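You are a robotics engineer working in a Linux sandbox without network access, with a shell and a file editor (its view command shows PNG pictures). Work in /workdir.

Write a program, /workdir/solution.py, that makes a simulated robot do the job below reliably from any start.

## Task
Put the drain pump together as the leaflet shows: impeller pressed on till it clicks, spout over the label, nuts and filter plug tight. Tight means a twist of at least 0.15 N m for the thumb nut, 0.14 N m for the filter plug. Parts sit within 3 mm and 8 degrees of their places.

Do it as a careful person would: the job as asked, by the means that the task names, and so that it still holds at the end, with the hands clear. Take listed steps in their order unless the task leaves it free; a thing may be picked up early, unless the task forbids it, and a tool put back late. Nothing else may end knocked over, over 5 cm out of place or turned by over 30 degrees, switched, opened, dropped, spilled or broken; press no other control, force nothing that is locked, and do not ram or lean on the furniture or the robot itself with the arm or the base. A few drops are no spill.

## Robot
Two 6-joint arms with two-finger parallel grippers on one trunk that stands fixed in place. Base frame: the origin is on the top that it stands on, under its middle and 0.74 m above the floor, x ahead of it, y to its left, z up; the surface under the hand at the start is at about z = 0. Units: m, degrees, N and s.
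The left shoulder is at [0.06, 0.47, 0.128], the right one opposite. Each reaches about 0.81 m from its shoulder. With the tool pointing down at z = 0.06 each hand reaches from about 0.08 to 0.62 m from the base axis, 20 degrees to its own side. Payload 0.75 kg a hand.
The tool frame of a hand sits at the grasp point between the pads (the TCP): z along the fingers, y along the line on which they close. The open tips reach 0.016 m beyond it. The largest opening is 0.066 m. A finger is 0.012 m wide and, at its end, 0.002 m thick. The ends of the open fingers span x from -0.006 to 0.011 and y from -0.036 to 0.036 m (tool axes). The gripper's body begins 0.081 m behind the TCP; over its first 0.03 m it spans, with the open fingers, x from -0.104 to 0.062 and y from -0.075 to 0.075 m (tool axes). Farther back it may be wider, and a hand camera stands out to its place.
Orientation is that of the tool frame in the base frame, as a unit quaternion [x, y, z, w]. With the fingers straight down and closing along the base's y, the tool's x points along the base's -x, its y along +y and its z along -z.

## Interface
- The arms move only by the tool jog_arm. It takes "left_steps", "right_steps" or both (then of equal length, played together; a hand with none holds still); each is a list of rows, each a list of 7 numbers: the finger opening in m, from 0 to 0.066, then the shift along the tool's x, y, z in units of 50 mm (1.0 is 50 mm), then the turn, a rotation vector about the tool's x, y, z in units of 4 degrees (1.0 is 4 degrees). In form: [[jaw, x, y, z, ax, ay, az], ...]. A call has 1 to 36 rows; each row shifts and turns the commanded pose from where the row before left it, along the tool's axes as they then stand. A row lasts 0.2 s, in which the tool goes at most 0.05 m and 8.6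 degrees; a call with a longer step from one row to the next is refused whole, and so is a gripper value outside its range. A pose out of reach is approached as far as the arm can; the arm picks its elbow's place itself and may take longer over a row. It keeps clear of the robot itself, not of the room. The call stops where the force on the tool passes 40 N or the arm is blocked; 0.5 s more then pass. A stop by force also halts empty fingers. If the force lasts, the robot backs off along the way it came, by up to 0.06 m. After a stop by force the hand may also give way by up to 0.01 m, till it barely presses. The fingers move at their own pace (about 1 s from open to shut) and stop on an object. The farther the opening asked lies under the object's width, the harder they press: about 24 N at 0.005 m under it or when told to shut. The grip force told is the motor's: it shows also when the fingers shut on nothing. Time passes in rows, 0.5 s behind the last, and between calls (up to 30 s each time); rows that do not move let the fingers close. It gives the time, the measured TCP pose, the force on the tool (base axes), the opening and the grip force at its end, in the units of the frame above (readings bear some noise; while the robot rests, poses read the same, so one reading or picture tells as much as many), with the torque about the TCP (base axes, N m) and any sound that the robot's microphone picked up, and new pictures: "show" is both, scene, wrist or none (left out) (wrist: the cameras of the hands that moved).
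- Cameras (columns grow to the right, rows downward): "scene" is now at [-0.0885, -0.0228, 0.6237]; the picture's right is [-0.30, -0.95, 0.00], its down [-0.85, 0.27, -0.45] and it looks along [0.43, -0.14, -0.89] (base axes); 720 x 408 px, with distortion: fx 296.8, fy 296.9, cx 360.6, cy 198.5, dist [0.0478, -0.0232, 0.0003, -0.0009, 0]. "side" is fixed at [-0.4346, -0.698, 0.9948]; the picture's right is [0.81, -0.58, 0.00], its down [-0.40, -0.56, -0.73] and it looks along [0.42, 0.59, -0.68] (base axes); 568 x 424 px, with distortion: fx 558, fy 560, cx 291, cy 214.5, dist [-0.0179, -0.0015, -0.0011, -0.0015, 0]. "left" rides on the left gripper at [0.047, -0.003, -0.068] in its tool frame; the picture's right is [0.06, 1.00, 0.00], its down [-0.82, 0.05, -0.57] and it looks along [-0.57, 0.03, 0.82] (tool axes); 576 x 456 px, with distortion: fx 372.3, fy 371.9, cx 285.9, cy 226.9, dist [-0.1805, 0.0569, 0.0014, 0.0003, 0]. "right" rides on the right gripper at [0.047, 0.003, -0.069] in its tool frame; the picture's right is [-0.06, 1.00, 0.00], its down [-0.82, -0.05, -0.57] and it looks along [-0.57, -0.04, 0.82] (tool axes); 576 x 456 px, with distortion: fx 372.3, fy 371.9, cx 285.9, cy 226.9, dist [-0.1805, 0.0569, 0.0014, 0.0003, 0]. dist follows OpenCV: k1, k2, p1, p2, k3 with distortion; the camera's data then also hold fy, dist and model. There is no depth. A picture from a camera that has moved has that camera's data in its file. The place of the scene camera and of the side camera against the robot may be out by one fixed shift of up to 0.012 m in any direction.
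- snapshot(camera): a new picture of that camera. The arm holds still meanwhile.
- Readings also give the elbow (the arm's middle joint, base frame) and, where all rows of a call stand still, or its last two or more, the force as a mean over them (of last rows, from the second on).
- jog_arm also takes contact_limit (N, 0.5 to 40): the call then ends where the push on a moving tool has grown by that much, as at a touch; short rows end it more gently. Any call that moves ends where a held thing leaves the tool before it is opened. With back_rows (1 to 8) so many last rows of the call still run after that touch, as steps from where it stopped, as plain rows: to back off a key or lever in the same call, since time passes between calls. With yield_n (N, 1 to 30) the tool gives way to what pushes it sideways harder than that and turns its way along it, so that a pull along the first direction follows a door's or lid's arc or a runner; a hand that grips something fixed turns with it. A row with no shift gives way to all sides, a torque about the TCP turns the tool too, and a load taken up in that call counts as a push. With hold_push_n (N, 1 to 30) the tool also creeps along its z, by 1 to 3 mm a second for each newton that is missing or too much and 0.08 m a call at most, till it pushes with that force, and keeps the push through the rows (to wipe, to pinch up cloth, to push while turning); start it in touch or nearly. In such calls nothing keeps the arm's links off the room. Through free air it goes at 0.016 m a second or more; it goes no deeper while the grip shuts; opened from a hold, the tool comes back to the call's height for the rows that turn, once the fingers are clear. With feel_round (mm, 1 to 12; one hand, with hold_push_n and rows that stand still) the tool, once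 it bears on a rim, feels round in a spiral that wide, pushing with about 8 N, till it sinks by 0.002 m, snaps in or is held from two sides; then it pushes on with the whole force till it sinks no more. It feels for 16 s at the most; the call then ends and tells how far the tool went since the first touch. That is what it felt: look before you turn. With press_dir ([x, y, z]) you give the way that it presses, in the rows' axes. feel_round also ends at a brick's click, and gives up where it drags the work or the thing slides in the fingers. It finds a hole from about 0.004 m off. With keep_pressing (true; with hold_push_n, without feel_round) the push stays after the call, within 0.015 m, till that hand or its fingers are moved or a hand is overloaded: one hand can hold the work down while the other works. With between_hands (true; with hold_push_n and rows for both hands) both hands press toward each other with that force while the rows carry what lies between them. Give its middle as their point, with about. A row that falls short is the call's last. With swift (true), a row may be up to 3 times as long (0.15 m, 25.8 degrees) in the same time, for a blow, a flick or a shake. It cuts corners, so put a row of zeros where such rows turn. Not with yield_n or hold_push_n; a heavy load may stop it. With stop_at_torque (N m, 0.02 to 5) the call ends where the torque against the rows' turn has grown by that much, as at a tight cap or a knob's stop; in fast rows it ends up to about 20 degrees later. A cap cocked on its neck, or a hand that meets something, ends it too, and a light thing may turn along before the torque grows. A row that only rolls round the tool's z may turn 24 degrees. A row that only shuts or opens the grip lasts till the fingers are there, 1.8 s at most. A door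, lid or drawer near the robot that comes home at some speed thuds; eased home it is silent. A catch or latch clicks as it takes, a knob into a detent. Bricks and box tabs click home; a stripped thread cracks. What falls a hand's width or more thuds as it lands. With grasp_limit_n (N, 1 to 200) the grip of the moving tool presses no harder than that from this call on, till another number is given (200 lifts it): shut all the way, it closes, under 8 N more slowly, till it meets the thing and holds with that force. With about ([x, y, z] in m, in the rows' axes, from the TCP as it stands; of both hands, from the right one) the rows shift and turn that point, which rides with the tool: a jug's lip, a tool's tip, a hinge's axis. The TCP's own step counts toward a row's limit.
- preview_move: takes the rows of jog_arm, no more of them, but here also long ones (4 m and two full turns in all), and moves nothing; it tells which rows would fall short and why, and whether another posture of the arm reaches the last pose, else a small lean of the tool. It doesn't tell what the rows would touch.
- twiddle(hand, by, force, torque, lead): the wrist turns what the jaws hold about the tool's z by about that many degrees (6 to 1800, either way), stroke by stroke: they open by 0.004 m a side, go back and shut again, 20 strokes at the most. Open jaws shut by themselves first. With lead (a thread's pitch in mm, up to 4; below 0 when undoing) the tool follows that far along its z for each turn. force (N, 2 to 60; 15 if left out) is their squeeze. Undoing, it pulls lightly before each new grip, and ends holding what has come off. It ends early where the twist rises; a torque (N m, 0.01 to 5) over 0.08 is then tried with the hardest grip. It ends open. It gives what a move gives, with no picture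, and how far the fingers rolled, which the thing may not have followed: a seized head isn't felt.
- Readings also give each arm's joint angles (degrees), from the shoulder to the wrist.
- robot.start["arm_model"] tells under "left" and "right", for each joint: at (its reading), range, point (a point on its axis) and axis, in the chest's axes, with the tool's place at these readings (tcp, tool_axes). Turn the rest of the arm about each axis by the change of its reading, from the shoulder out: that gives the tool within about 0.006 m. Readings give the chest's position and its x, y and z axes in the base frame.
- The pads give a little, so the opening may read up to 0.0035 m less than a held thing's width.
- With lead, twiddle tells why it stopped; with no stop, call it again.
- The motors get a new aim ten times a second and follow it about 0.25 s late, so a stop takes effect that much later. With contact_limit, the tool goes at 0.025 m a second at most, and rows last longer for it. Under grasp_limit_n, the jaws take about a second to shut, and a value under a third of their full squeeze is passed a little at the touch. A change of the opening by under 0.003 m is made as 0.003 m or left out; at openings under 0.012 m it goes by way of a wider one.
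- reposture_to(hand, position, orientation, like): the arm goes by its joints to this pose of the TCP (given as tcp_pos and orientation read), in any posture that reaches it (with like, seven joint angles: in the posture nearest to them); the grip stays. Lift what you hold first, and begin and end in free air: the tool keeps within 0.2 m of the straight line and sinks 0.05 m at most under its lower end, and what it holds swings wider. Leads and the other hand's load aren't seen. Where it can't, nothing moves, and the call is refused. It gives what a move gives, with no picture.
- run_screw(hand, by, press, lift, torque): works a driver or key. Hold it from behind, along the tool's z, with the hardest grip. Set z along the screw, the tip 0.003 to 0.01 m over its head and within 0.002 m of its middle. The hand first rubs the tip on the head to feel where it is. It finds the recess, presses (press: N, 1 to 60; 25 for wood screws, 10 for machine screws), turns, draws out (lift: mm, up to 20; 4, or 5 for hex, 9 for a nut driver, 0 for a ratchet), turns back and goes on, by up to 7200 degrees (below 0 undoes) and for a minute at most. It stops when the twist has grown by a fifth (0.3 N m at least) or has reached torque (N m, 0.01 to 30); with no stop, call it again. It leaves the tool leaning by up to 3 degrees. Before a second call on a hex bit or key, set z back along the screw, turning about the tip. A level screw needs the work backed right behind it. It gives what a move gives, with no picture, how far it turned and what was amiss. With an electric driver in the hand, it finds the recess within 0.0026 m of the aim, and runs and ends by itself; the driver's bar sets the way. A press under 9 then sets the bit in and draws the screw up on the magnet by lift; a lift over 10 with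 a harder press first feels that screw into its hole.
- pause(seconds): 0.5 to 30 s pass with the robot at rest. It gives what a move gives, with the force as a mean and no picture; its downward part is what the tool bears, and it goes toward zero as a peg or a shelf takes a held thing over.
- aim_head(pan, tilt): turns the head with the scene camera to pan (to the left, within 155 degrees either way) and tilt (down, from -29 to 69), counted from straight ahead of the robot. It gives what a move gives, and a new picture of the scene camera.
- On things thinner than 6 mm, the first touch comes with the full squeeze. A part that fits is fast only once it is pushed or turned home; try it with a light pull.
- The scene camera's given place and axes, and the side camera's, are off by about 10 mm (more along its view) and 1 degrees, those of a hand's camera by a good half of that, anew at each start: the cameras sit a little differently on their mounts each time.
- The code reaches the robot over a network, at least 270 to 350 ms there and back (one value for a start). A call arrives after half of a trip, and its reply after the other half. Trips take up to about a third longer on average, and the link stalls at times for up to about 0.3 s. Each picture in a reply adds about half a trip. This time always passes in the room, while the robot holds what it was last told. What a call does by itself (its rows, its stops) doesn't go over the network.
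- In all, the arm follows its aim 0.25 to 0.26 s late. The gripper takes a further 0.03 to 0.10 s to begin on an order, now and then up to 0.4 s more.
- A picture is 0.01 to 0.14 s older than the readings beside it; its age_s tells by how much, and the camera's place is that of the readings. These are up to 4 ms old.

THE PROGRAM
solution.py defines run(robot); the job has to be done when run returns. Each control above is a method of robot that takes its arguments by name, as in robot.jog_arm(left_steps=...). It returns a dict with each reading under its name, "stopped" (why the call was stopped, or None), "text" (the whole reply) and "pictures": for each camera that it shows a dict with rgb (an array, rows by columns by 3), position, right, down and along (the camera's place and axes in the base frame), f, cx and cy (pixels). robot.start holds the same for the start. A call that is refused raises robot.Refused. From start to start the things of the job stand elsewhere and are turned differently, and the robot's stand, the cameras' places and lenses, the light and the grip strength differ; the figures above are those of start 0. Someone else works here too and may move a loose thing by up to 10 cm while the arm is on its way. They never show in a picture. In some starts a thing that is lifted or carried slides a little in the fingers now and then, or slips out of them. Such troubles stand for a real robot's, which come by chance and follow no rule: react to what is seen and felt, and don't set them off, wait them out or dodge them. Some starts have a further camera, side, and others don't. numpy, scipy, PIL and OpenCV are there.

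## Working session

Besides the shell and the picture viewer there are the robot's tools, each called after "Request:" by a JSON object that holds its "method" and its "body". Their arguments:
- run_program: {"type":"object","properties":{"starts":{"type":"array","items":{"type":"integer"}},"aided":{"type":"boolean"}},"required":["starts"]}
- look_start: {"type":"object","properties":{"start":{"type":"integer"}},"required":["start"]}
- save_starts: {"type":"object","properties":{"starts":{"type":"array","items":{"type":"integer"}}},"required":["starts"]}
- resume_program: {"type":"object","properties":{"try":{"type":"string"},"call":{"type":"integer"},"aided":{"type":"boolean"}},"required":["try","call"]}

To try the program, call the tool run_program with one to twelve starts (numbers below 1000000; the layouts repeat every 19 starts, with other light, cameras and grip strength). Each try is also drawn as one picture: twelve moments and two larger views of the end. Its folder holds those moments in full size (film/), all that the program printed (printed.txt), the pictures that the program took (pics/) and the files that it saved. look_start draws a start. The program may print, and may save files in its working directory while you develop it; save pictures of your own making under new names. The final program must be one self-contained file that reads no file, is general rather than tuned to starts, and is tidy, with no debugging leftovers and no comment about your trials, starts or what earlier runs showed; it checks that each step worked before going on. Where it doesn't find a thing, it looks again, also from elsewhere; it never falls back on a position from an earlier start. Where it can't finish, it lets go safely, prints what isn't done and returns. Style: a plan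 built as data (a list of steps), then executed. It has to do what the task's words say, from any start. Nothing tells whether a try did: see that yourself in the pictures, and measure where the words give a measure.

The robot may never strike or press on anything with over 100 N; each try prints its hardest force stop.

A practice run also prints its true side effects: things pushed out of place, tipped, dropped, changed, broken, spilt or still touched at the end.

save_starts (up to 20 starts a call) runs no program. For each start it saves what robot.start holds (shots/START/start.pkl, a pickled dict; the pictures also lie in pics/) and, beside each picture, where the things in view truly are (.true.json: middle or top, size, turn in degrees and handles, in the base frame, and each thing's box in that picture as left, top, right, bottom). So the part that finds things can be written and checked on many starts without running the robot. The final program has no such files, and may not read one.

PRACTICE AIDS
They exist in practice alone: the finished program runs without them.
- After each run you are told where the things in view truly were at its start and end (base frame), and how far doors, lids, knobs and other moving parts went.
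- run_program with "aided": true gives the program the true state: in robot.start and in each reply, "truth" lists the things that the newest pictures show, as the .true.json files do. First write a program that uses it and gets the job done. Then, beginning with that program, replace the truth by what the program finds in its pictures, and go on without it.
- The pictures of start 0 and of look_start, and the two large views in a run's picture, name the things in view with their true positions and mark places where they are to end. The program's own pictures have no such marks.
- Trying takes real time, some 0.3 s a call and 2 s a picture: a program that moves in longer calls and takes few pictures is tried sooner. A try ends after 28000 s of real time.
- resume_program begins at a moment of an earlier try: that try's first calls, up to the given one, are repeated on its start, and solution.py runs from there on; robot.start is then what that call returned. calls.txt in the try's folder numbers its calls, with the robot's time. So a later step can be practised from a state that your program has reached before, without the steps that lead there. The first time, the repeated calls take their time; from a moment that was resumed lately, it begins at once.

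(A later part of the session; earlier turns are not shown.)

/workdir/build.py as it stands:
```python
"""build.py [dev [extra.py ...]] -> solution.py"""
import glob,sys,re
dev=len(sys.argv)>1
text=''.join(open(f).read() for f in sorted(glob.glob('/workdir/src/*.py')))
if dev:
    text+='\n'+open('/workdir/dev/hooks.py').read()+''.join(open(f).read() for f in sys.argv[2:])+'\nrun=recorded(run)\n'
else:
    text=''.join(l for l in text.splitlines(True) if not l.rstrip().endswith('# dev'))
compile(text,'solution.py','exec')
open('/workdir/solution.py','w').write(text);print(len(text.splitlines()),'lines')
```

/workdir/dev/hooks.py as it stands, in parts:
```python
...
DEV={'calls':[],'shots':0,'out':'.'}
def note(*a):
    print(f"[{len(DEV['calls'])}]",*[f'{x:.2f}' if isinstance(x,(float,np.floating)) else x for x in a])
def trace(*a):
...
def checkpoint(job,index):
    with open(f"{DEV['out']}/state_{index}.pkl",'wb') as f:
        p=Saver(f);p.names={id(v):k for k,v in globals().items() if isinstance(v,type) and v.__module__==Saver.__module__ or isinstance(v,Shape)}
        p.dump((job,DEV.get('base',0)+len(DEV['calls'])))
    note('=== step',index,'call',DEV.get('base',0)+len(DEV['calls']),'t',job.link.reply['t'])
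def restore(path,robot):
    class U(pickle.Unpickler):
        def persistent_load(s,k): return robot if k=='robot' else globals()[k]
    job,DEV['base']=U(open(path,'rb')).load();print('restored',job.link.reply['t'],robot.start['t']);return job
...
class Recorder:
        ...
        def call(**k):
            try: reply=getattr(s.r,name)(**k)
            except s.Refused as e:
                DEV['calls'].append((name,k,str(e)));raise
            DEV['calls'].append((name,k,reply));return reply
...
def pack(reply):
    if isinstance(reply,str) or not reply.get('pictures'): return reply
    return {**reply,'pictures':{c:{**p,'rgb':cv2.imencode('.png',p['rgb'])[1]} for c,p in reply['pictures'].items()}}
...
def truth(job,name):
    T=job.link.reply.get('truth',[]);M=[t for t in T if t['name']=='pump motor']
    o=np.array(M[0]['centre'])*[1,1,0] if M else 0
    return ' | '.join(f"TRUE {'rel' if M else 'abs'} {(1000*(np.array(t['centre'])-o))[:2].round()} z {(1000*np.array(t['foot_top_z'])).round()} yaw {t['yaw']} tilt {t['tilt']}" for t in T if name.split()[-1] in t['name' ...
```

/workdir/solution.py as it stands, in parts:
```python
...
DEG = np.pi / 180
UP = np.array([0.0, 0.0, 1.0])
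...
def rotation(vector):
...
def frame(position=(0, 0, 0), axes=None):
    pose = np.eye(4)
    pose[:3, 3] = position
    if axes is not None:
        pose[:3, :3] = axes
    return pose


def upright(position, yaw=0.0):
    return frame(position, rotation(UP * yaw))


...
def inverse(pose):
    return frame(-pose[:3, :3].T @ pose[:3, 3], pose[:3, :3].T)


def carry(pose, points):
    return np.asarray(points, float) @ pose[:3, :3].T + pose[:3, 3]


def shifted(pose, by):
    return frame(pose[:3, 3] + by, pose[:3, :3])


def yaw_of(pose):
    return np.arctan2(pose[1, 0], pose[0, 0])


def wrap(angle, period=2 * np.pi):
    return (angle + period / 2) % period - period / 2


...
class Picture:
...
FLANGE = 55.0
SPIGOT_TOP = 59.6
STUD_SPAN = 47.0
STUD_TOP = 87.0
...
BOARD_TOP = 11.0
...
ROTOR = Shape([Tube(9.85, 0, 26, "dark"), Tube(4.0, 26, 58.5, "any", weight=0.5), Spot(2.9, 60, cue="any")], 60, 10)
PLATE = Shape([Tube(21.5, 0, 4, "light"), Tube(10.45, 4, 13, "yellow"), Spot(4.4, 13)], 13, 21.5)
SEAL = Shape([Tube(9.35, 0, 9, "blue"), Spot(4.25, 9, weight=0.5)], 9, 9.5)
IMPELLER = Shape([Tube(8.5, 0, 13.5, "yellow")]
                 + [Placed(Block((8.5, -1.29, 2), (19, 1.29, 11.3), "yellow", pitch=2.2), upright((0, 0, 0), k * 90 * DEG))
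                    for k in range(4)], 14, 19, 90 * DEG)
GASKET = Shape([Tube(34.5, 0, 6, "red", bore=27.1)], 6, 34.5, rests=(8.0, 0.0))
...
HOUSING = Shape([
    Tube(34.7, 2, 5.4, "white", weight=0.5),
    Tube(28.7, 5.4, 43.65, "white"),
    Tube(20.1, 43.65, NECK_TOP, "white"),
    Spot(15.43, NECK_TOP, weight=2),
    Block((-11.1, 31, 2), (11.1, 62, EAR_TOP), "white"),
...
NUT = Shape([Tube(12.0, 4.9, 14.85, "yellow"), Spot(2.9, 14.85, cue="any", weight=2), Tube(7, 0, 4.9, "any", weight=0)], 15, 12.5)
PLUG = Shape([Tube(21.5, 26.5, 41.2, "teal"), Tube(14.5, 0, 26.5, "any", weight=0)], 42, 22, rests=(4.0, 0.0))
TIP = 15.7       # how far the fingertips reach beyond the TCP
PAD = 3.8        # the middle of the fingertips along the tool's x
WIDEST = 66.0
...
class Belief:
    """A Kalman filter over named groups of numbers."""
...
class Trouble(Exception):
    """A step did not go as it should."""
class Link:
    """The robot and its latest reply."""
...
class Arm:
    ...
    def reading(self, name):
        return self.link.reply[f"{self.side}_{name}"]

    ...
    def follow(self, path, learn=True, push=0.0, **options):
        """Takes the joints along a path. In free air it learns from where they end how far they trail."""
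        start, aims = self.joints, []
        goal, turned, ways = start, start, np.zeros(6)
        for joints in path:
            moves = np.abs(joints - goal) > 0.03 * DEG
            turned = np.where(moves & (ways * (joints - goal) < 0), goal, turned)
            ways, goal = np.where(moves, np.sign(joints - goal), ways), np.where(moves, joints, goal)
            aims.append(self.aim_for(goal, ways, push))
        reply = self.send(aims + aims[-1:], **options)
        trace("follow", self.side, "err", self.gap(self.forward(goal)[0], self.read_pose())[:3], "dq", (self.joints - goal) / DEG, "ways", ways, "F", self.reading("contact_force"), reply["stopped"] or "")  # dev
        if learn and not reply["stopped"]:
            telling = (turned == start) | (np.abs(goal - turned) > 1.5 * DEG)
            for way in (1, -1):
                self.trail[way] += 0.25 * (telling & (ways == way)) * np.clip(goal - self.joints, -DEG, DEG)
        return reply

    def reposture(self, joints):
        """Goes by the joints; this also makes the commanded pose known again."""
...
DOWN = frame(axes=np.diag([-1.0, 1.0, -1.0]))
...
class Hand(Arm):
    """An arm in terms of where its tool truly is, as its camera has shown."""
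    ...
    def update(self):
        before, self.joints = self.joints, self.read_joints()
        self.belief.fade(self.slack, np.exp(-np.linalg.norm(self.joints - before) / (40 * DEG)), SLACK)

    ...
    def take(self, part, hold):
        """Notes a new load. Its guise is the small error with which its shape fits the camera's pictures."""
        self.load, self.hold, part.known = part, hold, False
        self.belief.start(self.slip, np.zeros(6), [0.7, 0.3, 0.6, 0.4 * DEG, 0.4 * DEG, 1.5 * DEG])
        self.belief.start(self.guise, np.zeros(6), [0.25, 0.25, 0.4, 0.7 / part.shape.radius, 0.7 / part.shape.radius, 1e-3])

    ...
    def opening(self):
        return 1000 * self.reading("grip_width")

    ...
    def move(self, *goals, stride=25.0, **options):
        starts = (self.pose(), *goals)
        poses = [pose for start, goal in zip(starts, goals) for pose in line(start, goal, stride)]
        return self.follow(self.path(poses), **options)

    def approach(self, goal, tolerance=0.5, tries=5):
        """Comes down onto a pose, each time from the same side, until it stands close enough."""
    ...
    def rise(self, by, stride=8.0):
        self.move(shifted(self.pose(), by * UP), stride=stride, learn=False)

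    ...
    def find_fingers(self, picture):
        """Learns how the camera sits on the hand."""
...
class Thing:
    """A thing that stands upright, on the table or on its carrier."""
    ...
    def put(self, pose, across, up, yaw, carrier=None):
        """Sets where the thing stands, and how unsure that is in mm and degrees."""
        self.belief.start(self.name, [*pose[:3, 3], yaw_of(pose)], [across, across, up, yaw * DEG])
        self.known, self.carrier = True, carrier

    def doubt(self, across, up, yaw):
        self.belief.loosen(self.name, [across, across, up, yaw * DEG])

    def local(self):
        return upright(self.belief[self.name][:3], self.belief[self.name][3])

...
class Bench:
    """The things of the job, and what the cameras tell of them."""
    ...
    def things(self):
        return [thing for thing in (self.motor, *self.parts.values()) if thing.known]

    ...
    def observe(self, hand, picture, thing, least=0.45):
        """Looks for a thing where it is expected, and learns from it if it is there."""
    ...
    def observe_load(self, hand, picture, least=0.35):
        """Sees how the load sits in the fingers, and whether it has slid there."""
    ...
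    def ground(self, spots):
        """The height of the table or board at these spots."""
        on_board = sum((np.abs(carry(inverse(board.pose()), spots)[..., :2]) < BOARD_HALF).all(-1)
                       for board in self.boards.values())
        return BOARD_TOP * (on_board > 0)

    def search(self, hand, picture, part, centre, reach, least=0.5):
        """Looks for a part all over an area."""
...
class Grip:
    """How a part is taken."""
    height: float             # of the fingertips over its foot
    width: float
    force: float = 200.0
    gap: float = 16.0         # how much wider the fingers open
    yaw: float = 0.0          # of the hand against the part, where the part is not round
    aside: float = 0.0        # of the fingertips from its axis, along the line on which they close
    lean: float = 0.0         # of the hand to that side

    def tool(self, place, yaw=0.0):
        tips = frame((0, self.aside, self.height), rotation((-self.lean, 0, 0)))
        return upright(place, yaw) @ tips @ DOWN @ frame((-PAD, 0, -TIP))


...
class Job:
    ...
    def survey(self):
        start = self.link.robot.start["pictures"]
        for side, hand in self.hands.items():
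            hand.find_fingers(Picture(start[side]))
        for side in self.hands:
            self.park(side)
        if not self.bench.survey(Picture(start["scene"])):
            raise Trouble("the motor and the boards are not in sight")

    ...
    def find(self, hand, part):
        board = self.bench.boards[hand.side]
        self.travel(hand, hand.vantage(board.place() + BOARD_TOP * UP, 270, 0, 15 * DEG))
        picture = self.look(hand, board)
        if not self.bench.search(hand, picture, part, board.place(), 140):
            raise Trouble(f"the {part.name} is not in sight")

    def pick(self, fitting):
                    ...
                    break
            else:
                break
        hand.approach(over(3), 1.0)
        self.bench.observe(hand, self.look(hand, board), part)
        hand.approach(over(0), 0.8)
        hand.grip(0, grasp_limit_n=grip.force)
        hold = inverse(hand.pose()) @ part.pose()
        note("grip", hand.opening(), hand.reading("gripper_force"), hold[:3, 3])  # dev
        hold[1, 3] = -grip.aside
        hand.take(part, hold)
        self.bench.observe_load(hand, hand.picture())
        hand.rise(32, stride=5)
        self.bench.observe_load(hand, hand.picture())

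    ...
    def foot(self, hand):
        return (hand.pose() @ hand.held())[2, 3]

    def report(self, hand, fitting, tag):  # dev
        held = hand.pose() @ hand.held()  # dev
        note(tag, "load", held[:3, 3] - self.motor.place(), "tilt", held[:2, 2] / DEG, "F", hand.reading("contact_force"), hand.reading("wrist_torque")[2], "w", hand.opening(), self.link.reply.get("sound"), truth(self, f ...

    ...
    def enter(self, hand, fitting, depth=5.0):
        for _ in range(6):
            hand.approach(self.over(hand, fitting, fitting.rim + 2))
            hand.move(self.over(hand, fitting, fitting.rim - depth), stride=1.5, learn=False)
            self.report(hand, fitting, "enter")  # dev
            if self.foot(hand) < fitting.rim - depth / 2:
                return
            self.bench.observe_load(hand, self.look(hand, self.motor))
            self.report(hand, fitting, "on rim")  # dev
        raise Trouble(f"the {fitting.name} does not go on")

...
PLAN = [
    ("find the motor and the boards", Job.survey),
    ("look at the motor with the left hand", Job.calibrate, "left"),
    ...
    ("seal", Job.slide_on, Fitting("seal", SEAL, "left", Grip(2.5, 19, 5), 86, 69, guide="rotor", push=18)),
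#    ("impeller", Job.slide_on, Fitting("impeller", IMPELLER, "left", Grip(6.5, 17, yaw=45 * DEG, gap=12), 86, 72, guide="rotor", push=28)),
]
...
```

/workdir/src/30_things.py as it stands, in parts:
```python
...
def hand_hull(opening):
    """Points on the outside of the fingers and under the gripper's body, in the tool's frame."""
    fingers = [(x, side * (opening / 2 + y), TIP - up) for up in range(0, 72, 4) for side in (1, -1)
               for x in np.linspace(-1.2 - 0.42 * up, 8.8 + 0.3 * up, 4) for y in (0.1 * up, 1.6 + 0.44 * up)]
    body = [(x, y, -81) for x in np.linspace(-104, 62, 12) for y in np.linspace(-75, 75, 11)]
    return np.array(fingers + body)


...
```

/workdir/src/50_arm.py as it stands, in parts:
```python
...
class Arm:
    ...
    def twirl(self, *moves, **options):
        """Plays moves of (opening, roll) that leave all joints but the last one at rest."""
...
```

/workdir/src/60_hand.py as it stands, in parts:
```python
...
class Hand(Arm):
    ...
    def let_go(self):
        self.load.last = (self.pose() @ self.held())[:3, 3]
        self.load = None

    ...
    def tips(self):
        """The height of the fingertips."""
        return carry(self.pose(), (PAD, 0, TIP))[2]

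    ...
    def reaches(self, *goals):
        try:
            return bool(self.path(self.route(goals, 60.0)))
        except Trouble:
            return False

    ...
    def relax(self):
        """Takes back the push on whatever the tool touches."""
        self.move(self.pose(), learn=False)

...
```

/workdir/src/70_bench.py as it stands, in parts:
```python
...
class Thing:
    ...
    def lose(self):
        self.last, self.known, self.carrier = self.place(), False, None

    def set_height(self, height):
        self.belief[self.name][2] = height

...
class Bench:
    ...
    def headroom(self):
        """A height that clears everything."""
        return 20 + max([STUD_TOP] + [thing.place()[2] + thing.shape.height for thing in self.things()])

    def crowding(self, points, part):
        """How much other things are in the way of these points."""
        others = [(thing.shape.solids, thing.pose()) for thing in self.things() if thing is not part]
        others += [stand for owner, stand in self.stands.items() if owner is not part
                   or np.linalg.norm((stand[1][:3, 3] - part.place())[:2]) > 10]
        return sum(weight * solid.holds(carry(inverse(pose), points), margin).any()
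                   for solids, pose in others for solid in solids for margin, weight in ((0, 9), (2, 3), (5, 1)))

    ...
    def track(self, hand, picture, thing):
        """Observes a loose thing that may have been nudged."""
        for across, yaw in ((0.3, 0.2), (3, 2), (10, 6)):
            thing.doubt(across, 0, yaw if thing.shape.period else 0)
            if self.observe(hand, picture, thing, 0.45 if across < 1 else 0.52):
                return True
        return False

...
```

```bash
cd /workdir && cat > src/80_job.py <<'EOF'


# ---------------------------------------------------------------- the job

@dataclass
class Grip:
    """How a part is taken."""
    height: float             # of the fingertips over its foot
    width: float
    force: float = 200.0
    gap: float = 16.0         # how much wider the fingers open
    yaw: float = 0.0          # of the hand against the part, where the part is not round
    aside: float = 0.0        # of the fingertips from its axis, along the line on which they close

    def tool(self, place, yaw):
        return upright(place, yaw) @ frame((0, self.aside, self.height)) @ DOWN @ frame((-PAD, 0, -TIP))


@dataclass
class Press:
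    """How the fingertips push a part home."""
    opening: float
    home: float               # the height of its foot there
    click: bool = False


@dataclass
class Thread:
    """How a part is screwed down, stroke by stroke."""
    height: float             # of the fingertips over its foot
    sweep: float              # of one stroke
    pitch: float
    turns: float              # from the thread's start to where it bears
    off: float                # of its axis from the wrist's, along the tool's x
    lean: float = 0.0         # of the hand, away from the housing


@dataclass
class Fitting:
    """A part and its place in the motor's frame. Its foot meets the pump at the height `rim`,
    is let go at `drop` and then lies at `seat`."""
    name: str
    shape: Shape
    side: str
    grip: Grip
    rim: float
    drop: float
    seat: float
    at: tuple = (0.0, 0.0)
    guide: str = None         # the part whose axis it goes onto
    yaw: float = 0.0          # of the hand against the motor
    lean: float = 0.0         # of the part toward the side on which it is held
    press: Press = None
    thread: Thread = None


SNUG = 0.14      # N m, as read: more than a free nut and the wrist's friction make
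TIGHT = 0.28     # N m, as read: the twist that is asked for, with that friction and a margin


class Job:
    def __init__(self, robot, fittings):
        self.link, self.belief = Link(robot), Belief()
        self.hands = {side: Hand(self.link, self.belief, side) for side in ("left", "right")}
        self.bench = Bench(self.link, self.belief)
        self.motor, self.parts, self.fittings = self.bench.motor, self.bench.parts, fittings
        self.parts.update({fitting.name: Thing(self.belief, fitting.name, fitting.shape) for fitting in fittings})
        self.hand = None      # the one at work

    # ------------------------------------------------------------ getting about

    def lifted(self, pose):
        """This pose, raised till the fingers and their load clear everything."""
        hang = max(self.hand.held()[2, 3], TIP) if self.hand.load else TIP
        return shifted(pose, max(self.bench.headroom() + hang - pose[2, 3], 0) * UP)

    def travel(self, goal):
        start = self.hand.pose()
        if np.linalg.norm((goal - start)[:2, 3]) < 15:
            self.hand.move(goal, stride=12)
        else:
            self.hand.move(self.lifted(start), self.lifted(goal), goal)

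    def clear_out(self):
        self.hand.move(self.lifted(self.hand.pose()), stride=8, learn=False)

    def park(self):
        hand = self.hand
        rest = shifted(DOWN, (230, 340 if hand.side == "left" else -340, 220))
        self.clear_out()
        hand.move(shifted(hand.pose(), max(220 - hand.pose()[2, 3], 0) * UP), rest, learn=False)
        hand.reposture(hand.joints)
        self.hand = None

    def survey(self):
        start = self.link.robot.start["pictures"]
        for side, self.hand in self.hands.items():
            self.hand.find_fingers(Picture(start[side]))
            self.park()
        if self.bench.survey(Picture(start["scene"])):
            return
        for pan, tilt in ((0, 62), (12, 55), (-12, 55), (0, 45)):
            if self.bench.survey(Picture(self.link.call("aim_head", pan=pan, tilt=tilt)["pictures"]["scene"])):
                return
        raise Trouble("the motor and the boards are not in sight")

    def use(self, side):
        """Brings a hand in. Its looks at the motor from three sides tell where both of them truly are."""
        if self.hand is self.hands[side] and self.motor.known:
            return self.hand
        if self.hand:
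            self.park()
        hand = self.hand = self.hands[side]
        inward = -1 if side == "left" else 1
        place, self.motor.known = self.motor.place(), False
        for yaw, lean, distance in ((60, 15, 220), (90, 0, 190), (20, 25, 190)):
            self.travel(hand.vantage(place + FLANGE * UP, distance, inward * yaw * DEG, lean * DEG))
            picture = hand.picture()
            hand.find_fingers(picture)
            self.motor.known |= (self.bench.track(hand, picture, self.motor)
                                 or self.bench.search(hand, picture, self.motor, place, 130))
            place = self.motor.place() if self.motor.known else place
        if not self.motor.known:
            raise Trouble("the motor is not in sight")
        return hand

    def look_at_pump(self):
        picture = self.hand.picture()
        if not self.bench.track(self.hand, picture, self.motor):
            self.motor.known = False
            raise Trouble("the motor is not where it was")
        if self.hand.load:
            self.bench.observe_load(self.hand, picture)
        return picture

    # ------------------------------------------------------------ taking a part

    def find(self, part):
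        """Looks over the hand's board and, if the part is not there, round about."""
        hand, bench = self.hand, self.bench
        board = bench.boards[hand.side]
        loose = [self.parts[fitting.name] for fitting in self.fittings
                 if fitting.side == hand.side and not self.parts[fitting.name].carrier]
        views = [(board.place(), 0)] + [(part.last, 20)] * (part.last is not None) + [(board.place(), 50), (self.motor.place(), 60)]
        views += [(anchor.place() + (x, y, 0), 30) for anchor in (self.motor, board)
                  for x, y in ((130, 0), (-110, 0), (0, 130), (0, -130))]
        hand.jaw = WIDEST
        for centre, yaw in views:
            centre = np.array([*centre[:2], bench.ground(centre)])
            vantage = hand.vantage(centre, 270, yaw * DEG * (-1 if hand.side == "left" else 1), 15 * DEG)
            if not hand.reaches(self.lifted(hand.pose()), vantage):
                continue
            self.travel(vantage)
            picture = hand.picture()
            for anchor in (board, self.motor):
                if np.linalg.norm((anchor.place() - centre)[:2]) < 100:
                    bench.track(hand, picture, anchor)
            for other in loose:
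                if other.known and not bench.track(hand, picture, other):
                    other.lose()
            for other in loose:
                if not other.known:
                    bench.search(hand, picture, other, centre, 140)
            if part.known:
                return
        raise Trouble(f"the {part.name} is not in sight")

    def grip_yaw(self, fitting):
        """The hand's yaw against the part that leaves the open fingers the most room."""
        hand, part, grip = self.hand, self.parts[fitting.name], fitting.grip
        square = yaw_of(self.bench.boards[hand.side].pose())
        if part.shape is IMPELLER:
            yaws = square + wrap(yaw_of(part.pose()) + grip.yaw - square, 90 * DEG) + np.radians([0, 90, -90])
        elif part.shape is HOUSING:
            yaws = yaw_of(part.pose()) + np.radians(np.arange(-60, 181, 20))
        else:
            yaws = square + np.radians(np.arange(-100, 101, 20))
        best = yaw_of(part.pose()) if part.shape is HOUSING else square

        def cost(yaw):
            tool = grip.tool(part.place(), wrap(yaw))
            return (self.bench.crowding(carry(tool, hand_hull(hand.jaw)), part) + abs(wrap(yaw - best))
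                    + 100 * (not hand.reaches(self.lifted(tool), tool)))

        return min(yaws, key=cost) - yaw_of(part.pose())

    def pick(self, fitting):
        hand, part, grip = self.hand, self.parts[fitting.name], fitting.grip
        board = self.bench.boards[hand.side]
        self.find(part)
        hand.jaw = min(grip.width + grip.gap, WIDEST)
        yaw = self.grip_yaw(fitting)
        note("pick", part.name, part.place(), "yaw", (yaw + yaw_of(part.pose())) / DEG, truth(self, part.name))  # dev

        def over(up):
            return shifted(grip.tool(part.place(), yaw_of(part.pose()) + yaw), up * UP)

        def look():
            picture = hand.picture()
            board.doubt(0.3, 0, 0.2)
            self.bench.observe(hand, picture, board)
            if not self.bench.track(hand, picture, part):
                part.lose()
                raise Trouble(f"the {part.name} is not where it was")

        for up in (45, 8):
            self.travel(over(part.shape.height - grip.height + up))
            look()
        hand.approach(over(3), 1.0)
        look()
        hand.approach(over(0), 0.8)
        hand.grip(0, grasp_limit_n=grip.force)
        hold = inverse(hand.pose()) @ part.pose()
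        note("grip", hand.opening(), hand.reading("gripper_force"), hold[:3, 3])  # dev
        if abs(hand.opening() - grip.width) > 4.5:
            raise Trouble(f"the fingers have not closed on the {part.name}")
        hold[1, 3] = -grip.aside
        hand.take(part, hold)
        self.bench.observe_load(hand, hand.picture())
        hand.rise(32, stride=5)
        self.bench.observe_load(hand, hand.picture())

    def set_down(self):
        """Stands the load on a free spot of its board."""
        hand, bench = self.hand, self.bench
        taken = [(thing.place(), thing.shape.radius) for thing in bench.things()]
        taken += [(pose[:3, 3], solids[0].radius) for solids, pose in bench.stands.values()]
        spots = carry(bench.boards[hand.side].pose(), [(x, y, BOARD_TOP) for x in range(-60, 61, 20) for y in range(-60, 61, 20)])
        spot = max(spots, key=lambda spot: min(np.linalg.norm((spot - place)[:2]) - radius for place, radius in taken))
        back = inverse(hand.held())
        goal = upright(spot, yaw_of(DOWN) - yaw_of(back)) @ back
        self.travel(shifted(goal, 15 * UP))
        hand.move(goal, stride=2, learn=False)
        self.open_and_leave(hand.opening() + 10)

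    def open_and_leave(self, opening):
        hand = self.hand
        hand.relax()
        if hand.load:
            hand.let_go()
        hand.grip(min(opening, WIDEST))
        self.clear_out()

    # ------------------------------------------------------------ putting it on

    def over(self, fitting, foot, miss=(0, 0)):
        """The tool's pose that holds the load over its place, with its foot at this height."""
        motor, back = self.motor.pose(), inverse(self.hand.held())
        axis = self.parts[fitting.guide].place() if fitting.guide else carry(motor, (*fitting.at, 0))
        place = (*(axis[:2] + miss), foot)
        if fitting.shape is HOUSING:
            return upright(place, yaw_of(motor)) @ back
        return (upright(place, yaw_of(motor) + fitting.yaw) @ frame(axes=rotation((-fitting.lean, 0, 0)))
                @ upright((0, 0, 0), yaw_of(DOWN) - yaw_of(back)) @ back)

    def report(self, fitting, tag):  # dev
        hand = self.hand  # dev
        held = hand.pose() @ hand.held()  # dev
        note(tag, "load", held[:3, 3] - self.motor.place(), "tilt", held[:2, 2] / DEG, "F", hand.reading("contact_force"), "w", hand.opening(), truth(self, fitting.name))  # dev

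    def hover(self, fitting):
        self.travel(self.lifted(self.over(fitting, fitting.rim)))
        self.look_at_pump()
        for up, tolerance in ((12, 3.0), (3, 1.0)):
            self.hand.approach(self.over(fitting, fitting.rim + up), tolerance)
            self.look_at_pump()
            self.report(fitting, "hover")  # dev

    def enter(self, fitting):
        """Lowers the load past the rim; where it bears on the rim, it tries again a little aside."""
        hand, depth = self.hand, min(5, fitting.rim - fitting.drop + 1)
        for attempt in range(8):
            miss = (attempt > 1) * 0.8 * np.array([np.cos(2.4 * attempt), np.sin(2.4 * attempt)])
            hand.approach(self.over(fitting, fitting.rim + 2, miss))
            hand.move(self.over(fitting, fitting.rim - depth, miss), stride=1.5, learn=False)
            self.look_at_pump()
            self.report(fitting, "enter")  # dev
            if hand.foot() < fitting.rim - depth / 2:
                return
        raise Trouble(f"the {fitting.name} does not go on")

    def lower(self, fitting):
        hand, push = self.hand, 0
        while hand.foot() > fitting.drop + 1.5 and push < 7:
            before = hand.foot()
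            hand.move(self.over(fitting, max(before - (3 if push else 16), fitting.drop - 0.5)), stride=1.5, learn=False, push=push)
            push += 2 * (hand.foot() > before - 1.5)
            self.report(fitting, f"lower {push}")  # dev
        if hand.foot() > fitting.drop + 3:
            raise Trouble(f"the {fitting.name} is stuck on its way down")

    def sits(self, fitting, yaw=0.0):
        """Sees whether a part that has left the fingers lies at its place."""
        hand, part = self.hand, self.parts[fitting.name]
        hand.jaw = WIDEST
        place = carry(self.motor.pose(), (*fitting.at, fitting.seat + part.shape.height / 2))
        for turn in (0, 35):
            facing = yaw_of(self.motor.pose()) + (np.sign(-fitting.at[1]) * 70 + turn) * DEG
            self.travel(self.lifted(hand.vantage(place, 130, facing)))
            picture = self.look_at_pump()
            part.put(upright((*fitting.at, fitting.seat), yaw), 1.0, 2.5, 8 if part.shape.period else 0.1, self.motor)
            if self.bench.observe(hand, picture, part):
                off = part.local()[:3, 3] - (*fitting.at, fitting.seat)
                note("placed", part.name, off, yaw_of(part.local()) / DEG, truth(self, part.name))  # dev
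                if np.hypot(*off[:2]) < 2 and off[2] < (5 if fitting.press else 2):
                    if not fitting.press:
                        part.set_height(fitting.seat)
                    return True
        part.lose()
        return False

    def fit(self, fitting):
        """Puts a part on the pump, unless it is there."""
        hand, part = self.use(fitting.side), self.parts[fitting.name]
        if part.carrier:
            return
        if not hand.load:
            place = carry(self.motor.pose(), (*fitting.at, 0))
            if part.last is not None and np.linalg.norm((part.last - place)[:2]) < 10 and self.sits(fitting):
                return
            self.pick(fitting)
        self.hover(fitting)
        self.enter(fitting)
        self.lower(fitting)
        yaw = yaw_of(inverse(self.motor.pose()) @ hand.pose() @ hand.held())
        self.open_and_leave(fitting.grip.width + (5 if fitting.grip.aside else 8))
        if not self.sits(fitting, yaw):
            raise Trouble(f"the {fitting.name} is not at its place")

    def press(self, fitting):
        """Puts a part on and pushes it home with the fingertips, harder and harder."""
        self.fit(fitting)
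        hand, part, press = self.hand, self.parts[fitting.name], fitting.press
        home, heard = press.home + part.shape.height, len(self.link.sounds)

        def tips_at(height):
            axis = self.parts[fitting.guide].place()[:2]
            return upright((*axis, height), yaw_of(self.motor.pose())) @ DOWN @ frame((-PAD, 0, -TIP))

        def clicked():
            return any("snap" in sound or "click" in sound for sound in self.link.sounds[heard:])

        top = part.place()[2] + part.shape.height
        hand.jaw = press.opening
        self.travel(tips_at(top + 15))
        self.look_at_pump()
        hand.approach(tips_at(top + 4), 0.7)
        push, stalls = 0, 0
        while push < 34 and not clicked() and (press.click or stalls < 3):
            before = hand.tips()
            hand.move(tips_at(before - (1.5 if push else 3)), stride=1.5, learn=False, push=push)
            if hand.tips() > before - 0.6:
                push, stalls = push + 2.5, stalls + (hand.tips() < home + 1.5)
            note("press", push, hand.tips(), hand.reading("contact_force"), truth(self, part.name))  # dev
            if hand.tips() < home - 4:
                part.lose()
                raise Trouble(f"the {part.name} is not under the fingers")
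        depth = hand.tips()
        self.open_and_leave(press.opening)
        if depth > home + 2 or press.click and not clicked():
            raise Trouble(f"the {part.name} has not gone home")
        part.set_height(press.home)

    # ------------------------------------------------------------ screwing it down

    def straddle(self, fitting):
        """Sets the open fingers round a part, for the start of a stroke."""
        hand, part, thread = self.hand, self.parts[fitting.name], fitting.thread

        def pose(up):
            place = carry(self.motor.pose(), (*fitting.at, part.place()[2] + thread.height + up))
            lean = frame(axes=rotation((0, np.sign(fitting.at[1]) * thread.lean, 0)))
            return (upright(place, yaw_of(self.motor.pose()) + fitting.yaw) @ lean @ DOWN
                    @ upright((0, 0, 0), -thread.sweep / 2) @ frame((-thread.off, 0, -TIP)))

        hand.jaw = fitting.grip.width + 8
        if np.linalg.norm((hand.pose() - pose(0))[:3, 3]) > 6:
            self.travel(self.lifted(pose(0)))
            self.look_at_pump()
            hand.move(pose(part.shape.height - thread.height + 4), stride=6)
        self.look_at_pump()
        hand.approach(pose(0), 0.8)
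        hand.relax()

    def stroke(self, fitting, steps, force, limit):
        """One stroke, cut short where the twist passes the limit. Gives the twist at its end."""
        hand, part, thread = self.hand, self.parts[fitting.name], fitting.thread
        wide, turned, twists = hand.jaw, 0.0, []
        for _ in range(steps):
            hand.twirl((0, 0), (0, thread.sweep / steps), (0, 0), grasp_limit_n=force)
            turned, twist, width = turned + thread.sweep / steps, hand.twist(), hand.opening()
            twists.append(twist)  # dev
            if twist > limit:
                hand.twirl((0, 0))
                twist = (twist + hand.twist()) / 2
                if twist > limit:
                    break
        torque = hand.reading("wrist_torque")  # dev
        hand.twirl((wide, 0), (wide, -turned))
        note("stroke", np.array(twists), torque, width, part.place()[2], truth(self, part.name), truth(self, "housing")[-7:], truth(self, "motor")[-17:])  # dev
        if abs(width - fitting.grip.width) > 4:
            if not self.sits(fitting):
                raise Trouble(f"the {part.name} is gone")
            raise Trouble(f"the fingers have not closed on the {part.name}")
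        part.set_height(part.place()[2] - 0.94 * thread.pitch * turned / (360 * DEG))
        return twist

    def run_down(self, fitting, short=None):
        """Puts a part on and screws it down lightly: till it is snug, or so many turns short of that."""
        self.fit(fitting)
        part, thread = self.parts[fitting.name], fitting.thread

        def to_go():
            return thread.turns - (fitting.seat - part.place()[2]) / thread.pitch

        for count in range(999):
            if short and to_go() < short:
                return
            if to_go() < -thread.turns:
                break
            if count % 14 == 0:
                self.straddle(fitting)
            if self.stroke(fitting, 1, 8, SNUG) > SNUG and to_go() < thread.turns / 2:
                return
        raise Trouble(f"the {part.name} does not draw in")

    def tighten(self, fitting):
        self.use(fitting.side)
        for count in range(42):
            if count % 14 == 0:
                self.straddle(fitting)
            if self.stroke(fitting, int(fitting.thread.sweep / (3 * DEG)), 200, TIGHT) > TIGHT:
                return
        raise Trouble(f"the {fitting.name} does not get tight")

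    # ------------------------------------------------------------ after trouble

    def recover(self, regrip):
        """Takes the hand clear; a load stays in it, or is stood on the board to be taken anew."""
        hand = self.hand
        if hand and hand.load:
            self.clear_out()
            if regrip:
                self.set_down()
        elif hand:
            self.open_and_leave(hand.opening() + 8 if hand.jaw == 0 else hand.jaw)

    def retire(self):
        if self.hand:
            self.recover(regrip=True)
            self.hand.jaw = WIDEST
            self.park()


NUT_THREAD = Thread(9, 36 * DEG, 1.0, 6, 1.5, 6 * DEG)
FITTINGS = ROTOR_IN, PLATE_ON, SEAL_ON, IMPELLER_ON, GASKET_ON, HOUSING_ON, RIGHT_NUT, LEFT_NUT, PLUG_IN = [
    Fitting("rotor", ROTOR, "left", Grip(37, 8), FLANGE, 26, 26),
    Fitting("bearing plate", PLATE, "left", Grip(6.5, 21), 86, 65, 56, guide="rotor"),
    Fitting("seal", SEAL, "left", Grip(2.5, 19, force=5), 86, 81.5, 80.5, guide="rotor", press=Press(11, 69)),
    Fitting("impeller", IMPELLER, "left", Grip(6.5, 17, gap=12, yaw=45 * DEG), 86, 79.5, 79, guide="rotor",
            press=Press(5, 78, click=True)),
    Fitting("gasket", GASKET, "left", Grip(2.2, 7.4, force=20, aside=30.8), SPIGOT_TOP, 57.5, 55.6, yaw=-90 * DEG, lean=3 * DEG),
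    Fitting("housing", HOUSING, "right", Grip(49, 40.2, gap=18), STUD_TOP, 63.4, 63.4),
    Fitting("right nut", NUT, "right", Grip(6.5, 24), STUD_TOP, 75, 75, (0, -STUD_SPAN), yaw=90 * DEG, thread=NUT_THREAD),
    Fitting("left nut", NUT, "right", Grip(6.5, 24), STUD_TOP, 75, 75, (0, STUD_SPAN), yaw=90 * DEG, thread=NUT_THREAD),
    Fitting("filter plug", PLUG, "right", Grip(30, 43), 129.4, 108, 108, yaw=45 * DEG, thread=Thread(28, 100 * DEG, 2.5, 2, 0.5)),
]

# The first nut stops a turn short: alone it would tip the housing over the gasket.
PLAN = [
    ("find the motor and the boards", Job.survey),
    ("put the rotor in", Job.fit, ROTOR_IN),
    ("put the bearing plate on", Job.fit, PLATE_ON),
    ("push the seal on", Job.press, SEAL_ON),
    ("press the impeller on till it clicks", Job.press, IMPELLER_ON),
    ("lay the gasket on", Job.fit, GASKET_ON),
    ("put the housing on, its spout over the label", Job.fit, HOUSING_ON),
    ("run the right nut down", Job.run_down, RIGHT_NUT, 1.0),
    ("run the left nut down", Job.run_down, LEFT_NUT),
    ("run the right nut home", Job.run_down, RIGHT_NUT),
    ("tighten the right nut", Job.tighten, RIGHT_NUT),
    ("tighten the left nut", Job.tighten, LEFT_NUT),
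    ("go over the right nut again", Job.tighten, RIGHT_NUT),
    ("screw the filter plug in", Job.run_down, PLUG_IN),
    ("tighten the filter plug", Job.tighten, PLUG_IN),
]
TRIES = 6


def attempt(job, title, action, *arguments):
    """Carries out a step, and tries it again after trouble. Tells whether it is done."""
    for count in range(TRIES):
        try:
            if count:
                job.recover(regrip=count % 2 == 0)
            action(job, *arguments)
            return True
        except Trouble as trouble:
            print(f"{title}: {trouble}")
            note("TROUBLE", title, trouble)  # dev
    return False


def run(robot):
    job = Job(robot, FITTINGS)
    for index, step_of_plan in enumerate(PLAN):
        checkpoint(job, index)  # dev
        if not attempt(job, *step_of_plan):
            print("Not done:", "; ".join(title for title, *_ in PLAN[index:]))
            break
    else:
        print("The pump is put together.")
    attempt(job, "take the hand clear", Job.retire)
EOF
python3 - <<'EOF'
s=open('/workdir/dev/hooks.py').read()
s=s.replace('''    print(f"[{len(DEV['calls'])}]",*[f'{x:.2f}' if isinstance(x,(float,np.floating)) else x for x in a])''','''    with open(DEV['out']+'/log.txt','a') as f: print(f"[{len(DEV['calls'])}]",*[f'{x:.2f}' if isinstance(x,(float,np.floating)) else x for x in a],file=f)''')
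s+='''

def resumed(path,first,last=99):
    def run(robot):
        job=restore('/workdir/runs/'+path+f'/state_{first}.pkl',robot);job.fittings=FITTINGS
        for index in range(first,min(last+1,len(PLAN))):
            if index>first: checkpoint(job,index)
            if not attempt(job,*PLAN[index]): print('NOT DONE',PLAN[index][0]);return
        checkpoint(job,index+1)
        if last>=len(PLAN): attempt(job,'clear',Job.retire)
    return run
'''
open('/workdir/dev/hooks.py','w').write(s)
EOF
python3 build.py dev && python3 -c "
exec(open('/workdir/solution.py').read()); print(len(PLAN))"
```

```text
1670 lines
15
```

Request:
{"method": "run_program", "body": {"starts": [7], "aided": true}}

```text
start 7: the program ran to its end; ended at 522 s after 251 calls; force stops 0; side effects: none; picture: runs/026_start7/film.png
truly, at the start (base frame, m): pump motor middle [0.193, 0.0, 0.044], turned -96.0 degrees; rotor middle [0.23, 0.15, 0.041], turned -90.0 degrees; bearing plate middle [0.13, 0.26, 0.018], turned -90.0 degrees; shaft seal middle [0.13, 0.2, 0.016], turned -90.0 degrees; gasket ring middle [0.23, 0.245, 0.022], turned -90.0 degrees; pump housing middle [0.244, -0.261, 0.044], turned -86.0 degrees; impeller middle [0.13, 0.14, 0.018], turned -90.0 degrees; thumb nut middle [0.141, -0.248, 0.019], turned 4.0 degrees; thumb nut middle [0.145, -0.303, 0.019], turned 4.0 degrees; filter plug middle [0.141, -0.183, 0.036], turned 4.0 degrees; pump leaflet middle [0.407, 0.34, 0.133], turned -90.0 degrees; rotor board middle [0.18, 0.2, 0.012], turned -90.0 degrees; housing board middle [0.195, -0.235, 0.021], turned -86.0 degrees
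truly, at the end (base frame, m): pump motor middle [0.193, 0.0, 0.044], turned -96.0 degrees; rotor middle [0.177, 0.003, 0.068], turned -91.0 degrees; bearing plate middle [0.13, 0.26, 0.018], turned -90.0 degrees; shaft seal middle [0.13, 0.2, 0.016], turned -90.0 degrees; gasket ring middle [0.23, 0.245, 0.022], turned -90.0 degrees; pump housing middle [0.244, -0.261, 0.044], turned -86.0 degrees; impeller middle [0.13, 0.14, 0.018], turned -90.0 degrees; thumb nut middle [0.141, -0.248, 0.019], turned 4.0 degrees; thumb nut middle [0.145, -0.303, 0.019], turned 4.0 degrees; filter plug middle [0.141, -0.183, 0.036], turned 4.0 degrees; pump leaflet middle [0.407, 0.34, 0.133], turned -90.0 degrees; housing board middle [0.195, -0.235, 0.021], turned -86.0 degrees; rotor board middle [0.18, 0.2, 0.012], turned -90.0 degrees
put the rotor in: the rotor is stuck on its way down
put the rotor in: the rotor is not at its place
put the rotor in: the rotor is not in sight
put the rotor in: the rotor is not where it was
put the rotor in: the rotor is not in sight
put the rotor in: the rotor is not in sight
Not done: put the rotor in; put the bearing plate on; push the seal on; press the impeller on till it clicks; lay the gasket on; put the housing on, its spout over the label; run the right nut down; run the left nut down; run the right nut home; tighten the right nut; tighten the left nut; go over the right nut again; screw the filter plug in; tighten the filter plug
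```

```bash
cd /workdir && cut -c1-200 runs/026_start7/log.txt | head -90
```

```text
[0] === step 0 call 0 t 0.00
[0] fingers left 0.98 [-0.3   3.19  9.05]
[3] fingers right 0.96 [ 3.35 -5.29  4.27]
[6] survey [0.9  0.78 0.47 0.39]
[6] survey [0.64 0.32 0.3  0.22]
[6] === step 1 call 6 t 10.80
[9] fingers left 0.98 [-0.35  3.18  9.01]
[9] see motor q 0.80 seen 1.00 d [-13.33  14.04   3.84   0.32   1.26  -4.25] 
[12] fingers left 0.98 [-0.35  3.16  9.01]
[12] see motor q 0.71 seen 1.00 d [-2.08  0.2  -0.28  0.17 -0.52 -0.23] 
[15] fingers left 0.97 [-0.33  3.18  9.  ]
[15] see motor q 0.83 seen 1.00 d [ 0.98 -0.05 -0.67 -0.08 -0.32 -0.09] 
[18] see left board q 0.94 seen 0.92 d [-5.58  8.98  1.16  0.19 -0.04 -0.66] 
[18] search rotor ['0.53@[236. 148.]', '0.27@[130. 202.]', '0.44@[121. 155.]', '0.39@[134. 256.]']
[18] see rotor q 0.62 seen 1.00 d [ 3.33 -0.89 -3.88 -0.79 -2.51  0.01] 
[18] search bearing plate ['0.76@[135. 260.]', '0.21@[342. 229.]', '0.16@[340. 200.]', '0.15@[249. 222.]']
[18] see bearing plate q 0.78 seen 0.95 d [-0.03 -0.09  0.51  0.09 -0.03  0.  ] 
[18] search seal ['0.85@[134. 200.]', '0.23@[269. 283.]', '0.23@[240. 226.]', '0.15@[268. 213.]']
[18] see seal q 0.85 seen 1.00 d [ 0.08  0.07 -1.03 -0.39  0.49  0.01] 
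[18] search impeller ['0.68@[133. 140.]', '0.21@[134. 256.]', '0.20@[300. 278.]', '0.18@[274. 256.]']
[18] search impeller ['0.68@[134. 140.]', '0.65@[133. 140.]', '0.64@[134. 140.]']
[18] see impeller q 0.69 seen 1.00 d [-0.   -0.06 -0.25  0.13  0.01  0.08] 
[18] search gasket ['0.82@[235. 244.]', '0.15@[199. 293.]', '0.13@[ 51. 236.]', '0.13@[113. 271.]']
[18] see gasket q 0.82 seen 1.00 d [0.05 0.03 2.75 0.   0.12 0.05] 
[18] pick rotor [236.27 147.67  10.97] yaw -0.93 TRUE rel [ 37. 150.] z [11. 71.] yaw -90.0 tilt 0
[21] see left board q 0.96 seen 0.31 d [ 0.14  2.4  -0.13  0.19  0.01 -0.08] 
[21] see rotor q 0.52 seen 1.00 d [-2.78  0.61  2.22 -0.64 -0.96 -0.2 ] 
[24] see left board q 0.95 seen 0.14 d [-0.14 -0.16 -0.02  0.    0.   -0.05] 
[24] see rotor q 0.54 seen 1.00 d [ 0.1   0.31  0.28  0.02 -1.22  0.  ] 
[34] approach 5 [-0.45 -0.2   0.36]
[36] see left board q 0.99 seen 0.12 d [-0.43 -0.26 -0.13 -0.01  0.02 -0.03] MISSED
[36] see rotor q 0.51 seen 1.00 d [ 0.08 -0.03 -0.25  0.19 -1.74 -0.06] 
[42] approach 3 [-0.19  0.1  -0.75]
[43] grip 6.70 30.10 [ 4.34  1.03 52.13]
[45] held rotor q 0.50 0.47 score 0.41 0.39
[45]    slip [ 1.25  0.3   0.17 -0.37  0.21  0.21] guise [-0.16  0.21 -0.08  0.22 -7.02 -0.  ]  
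[48] held rotor q 0.26 0.45 score 0.24 0.38
[48]    slip [ 0.34  0.19  6.29  0.25  5.29 -0.79] guise [-0.15  0.21 -0.2   0.41 -6.87 -0.  ] SLID 
[51] see motor q 0.81 seen 0.53 d [-0.24  0.7  -0.09  0.14  0.03  0.04] 
[51] held rotor q 0.28 0.55 score 0.27 0.45
[51]    slip [-2.4   0.21  6.06 -0.15  2.69 -0.73] guise [-0.15  0.21 -0.19  0.41 -6.86 -0.  ] SLID 
[53] approach 1 [ 0.01 -0.06 -1.95]
[55] see motor q 0.75 seen 0.46 d [-0.38 -0.29 -0.03  0.07 -0.06 -0.07] 
[55] held rotor q 0.20 0.52 score 0.19 0.45
[55]    slip [ 0.79  0.21  4.4   1.3   3.3  -0.03] guise [-0.15  0.21 -0.19  0.4  -6.86 -0.  ] SLID 
[55] hover load [-3.29 -0.12 66.65] tilt [0.75 1.14] F [-0.7, 0.6, 0.9] w 6.70 TRUE rel [-2.  1.] z [ 69. 130.] yaw -95.0 tilt 3
[57] approach 1 [ 0.89 -0.25  1.18]
[59] see motor q 0.76 seen 0.43 d [-0.01 -0.13  0.28 -0.01  0.   -0.01] 
[59] held rotor q 0.28 0.47 score 0.26 0.43
[59]    slip [ 4.05  0.15 14.96  2.45  2.21 -4.59] guise [-0.15  0.21 -0.2   0.31 -6.85  0.  ] SLID 
[59] hover load [-1.1  -0.83 48.32] tilt [-0.98  1.49] F [1.5, -3.6, 0.4] w 6.70 TRUE rel [1. 0.] z [ 62. 123.] yaw -95.0 tilt 3
[65] approach 3 [-0.35  0.1  -1.18]
[68] see motor q 0.70 seen 0.45 d [-0.42  0.3  -0.04  0.08 -0.03 -0.03] 
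[68] held rotor q 0.41 0.45 score 0.40 0.45
[68]    slip [ 4.37  0.07 15.04  2.42  1.77 -4.99] guise [-0.17  0.22 -0.2   0.28 -6.91  0.  ]  
[68] enter load [ 0.8   0.75 45.99] tilt [-0.45 -0.07] F [0.6, -1.8, 1.1] w 6.70 TRUE rel [4. 0.] z [ 59. 120.] yaw -95.0 tilt 3
[69] lower 0 load [-2.11 -1.95 40.61] tilt [0.2  0.82] F [-1.9, -1.5, 18.0] w 6.90 TRUE rel [ 2. -1.] z [ 55. 116.] yaw -84.0 tilt 5
[70] lower 2 load [-2.52 -3.23 39.89] tilt [-0.31  1.34] F [-2.8, 5.1, 15.1] w 6.90 TRUE rel [ 1. -2.] z [ 54. 116.] yaw -81.0 tilt 6
[71] lower 4 load [-2.48 -2.25 39.88] tilt [-0.04  0.58] F [-3.8, 4.2, 3.8] w 6.70 TRUE rel [ 2. -2.] z [ 55. 116.] yaw -81.0 tilt 5
[72] lower 6 load [-2.3  -2.02 39.7 ] tilt [0.03 0.38] F [-4.1, 4.7, 6.9] w 6.70 TRUE rel [ 2. -2.] z [ 55. 116.] yaw -81.0 tilt 5
[73] lower 8 load [-2.38 -2.1  39.7 ] tilt [-0.    0.56] F [-3.6, 2.7, 13.2] w 6.70 TRUE rel [ 2. -2.] z [ 55. 116.] yaw -81.0 tilt 5
[73] TROUBLE put the rotor in the rotor is stuck on its way down
[77] see motor q 0.76 seen 0.60 d [ 0.17  0.15  0.09 -0.04 -0.01  0.01] 
[77] held rotor q 0.20 0.20 score 0.18 0.17
[77]    slip [ 4.37  0.07 15.04  2.42  1.77 -4.99] guise [-0.17  0.22 -0.2   0.28 -6.91  0.  ]  MISSED
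[79] approach 1 [-0.21  0.19 -1.72]
[81] see motor q 0.76 seen 0.49 d [ 0.08  0.14 -0.09  0.05 -0.02 -0.03] 
[81] held rotor q 0.22 0.43 score 0.22 0.42
[81]    slip [ 5.19  0.   16.8   3.52  3.68 -5.14] guise [-0.17  0.22 -0.2   0.28 -6.91  0.  ] SLID 
[81] hover load [-2.21 -0.56 63.6 ] tilt [1.84 1.08] F [2.0, -7.3, 0.6] w 6.70 TRUE rel [4. 0.] z [ 80. 142.] yaw -80.0 tilt 6
[83] approach 1 [ 0.82 -0.44  0.11]
[85] see motor q 0.76 seen 0.48 d [-0.26 -0.05  0.22  0.04 -0.02 -0.02] 
[85] held rotor q 0.21 0.53 score 0.20 0.49
[85]    slip [ 9.55 -0.19 25.52  6.67 -2.48 -9.38] guise [-0.17  0.22 -0.21  0.24 -6.9   0.  ] SLID 
[85] hover load [ 1.84 -1.69 49.29] tilt [-6.37  3.21] F [0.8, -0.2, 1.0] w 6.70 TRUE rel [ 5. -1.] z [ 74. 136.] yaw -81.0 tilt 8
[95] approach 5 [ 0.99 -0.04 -0.44]
[98] see motor q 0.72 seen 0.48 d [-0.24  0.1  -0.19  0.02 -0.02  0.01] 
[98] held rotor q 0.35 0.57 score 0.32 0.54
[98]    slip [  9.07  -0.87  29.42   9.98  -3.11 -10.59] guise [-0.19  0.22 -0.25  0.27 -7.01  0.  ] SLID 
[98] enter load [ 1.62 -2.   47.05] tilt [-0.9   3.16] F [0.0, -1.0, 1.1] w 6.70 TRUE rel [10. -2.] z [ 75. 137.] yaw -80.0 tilt 7
[99] lower 0 load [ 0.13  0.03 30.21] tilt [-0.17  0.05] F [-3.2, 7.6, -2.5] w 6.70 TRUE rel [10. -3.] z [ 58. 120.] yaw -81.0 tilt 10
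[100] lower 0 load [-0.1   0.17 27.76] tilt [0.02 0.03] F [-2.7, 9.2, 2.7] w 6.70 TRUE rel [10. -3.] z [ 56. 118.] yaw -81.0 tilt 10
[101] lower 2 load [-0.1   0.06 27.75] tilt [-0.    0.04] F [-2.4, 7.3, 3.5] w 6.70 TRUE rel [10. -3.] z [ 56. 118.] yaw -81.0 tilt 10
[102] lower 4 load [-0.16 -0.14 27.78] tilt [0.09 0.1 ] F [0.8, -1.7, 10.9] w 6.70 TRUE rel [10. -3.] z [ 56. 118.] yaw -81.0 tilt 10
[103] lower 6 load [-0.08 -0.06 27.77] tilt [0.06 0.09] F [0.1, 0.1, 15.2] w 6.70 TRUE rel [10. -3.] z [ 56. 118.] yaw -81.0 tilt 10
[104] lower 8 load [-0.07 -0.18 27.77] tilt [0.04 0.1 ] F [-0.1, -0.9, 13.6] w 6.70 TRUE rel [10. -3.] z [ 56. 118.] yaw -81.0 tilt 10
[110] see motor q 0.66 seen 0.92 d [ 0.14 -0.23  0.07 -0.06  0.26 -0.02] 
[110] see rotor q 0.31 seen 1.00 d [-0.13 -0.56  1.33  0.2   0.05 -0.  ] MISSED
[113] see motor q 0.55 seen 0.86 d [-0.25  0.39  0.2   0.16  0.11  0.07] 
[113] see rotor q 0.33 seen 1.00 d [ 0.42 -1.05  2.06  0.6   0.45  0.  ] MISSED
```

```bash
cd /workdir && python3 ov.py 26 3 24 36 45 48 51 55 59 110 113; python3 - <<'EOF'
import cv2
im=cv2.imread('/workdir/pics/m.png');print(im.shape)
EOF
cat ov.py
```

```text
(1320, 1320, 3)
import sys,cv2,numpy as np,glob
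# ov.py run cols n1 n2 ... (crop to the middle unless cols is negative)
d=glob.glob(f'/workdir/runs/{int(sys.argv[1]):03d}_*')[0] if sys.argv[1].isdigit() else sys.argv[1];cols=int(sys.argv[2]);ims=[]
for n in sys.argv[3:]:
    im=cv2.imread(f'{d}/ov_{int(n):04d}.jpg')
    if cols>0: top=im[:22,:440].copy();im=im[130:570,140:580].copy();im[:22]=top
    ims.append(im)
cols=abs(cols);h=max(i.shape[0] for i in ims);w=max(i.shape[1] for i in ims)
W=np.zeros((h*((len(ims)+cols-1)//cols),w*cols,3),np.uint8)
for k,i in enumerate(ims): W[k//cols*h:k//cols*h+i.shape[0],k%cols*w:k%cols*w+i.shape[1]]=i
cv2.imwrite('/workdir/pics/m.png',W)
```

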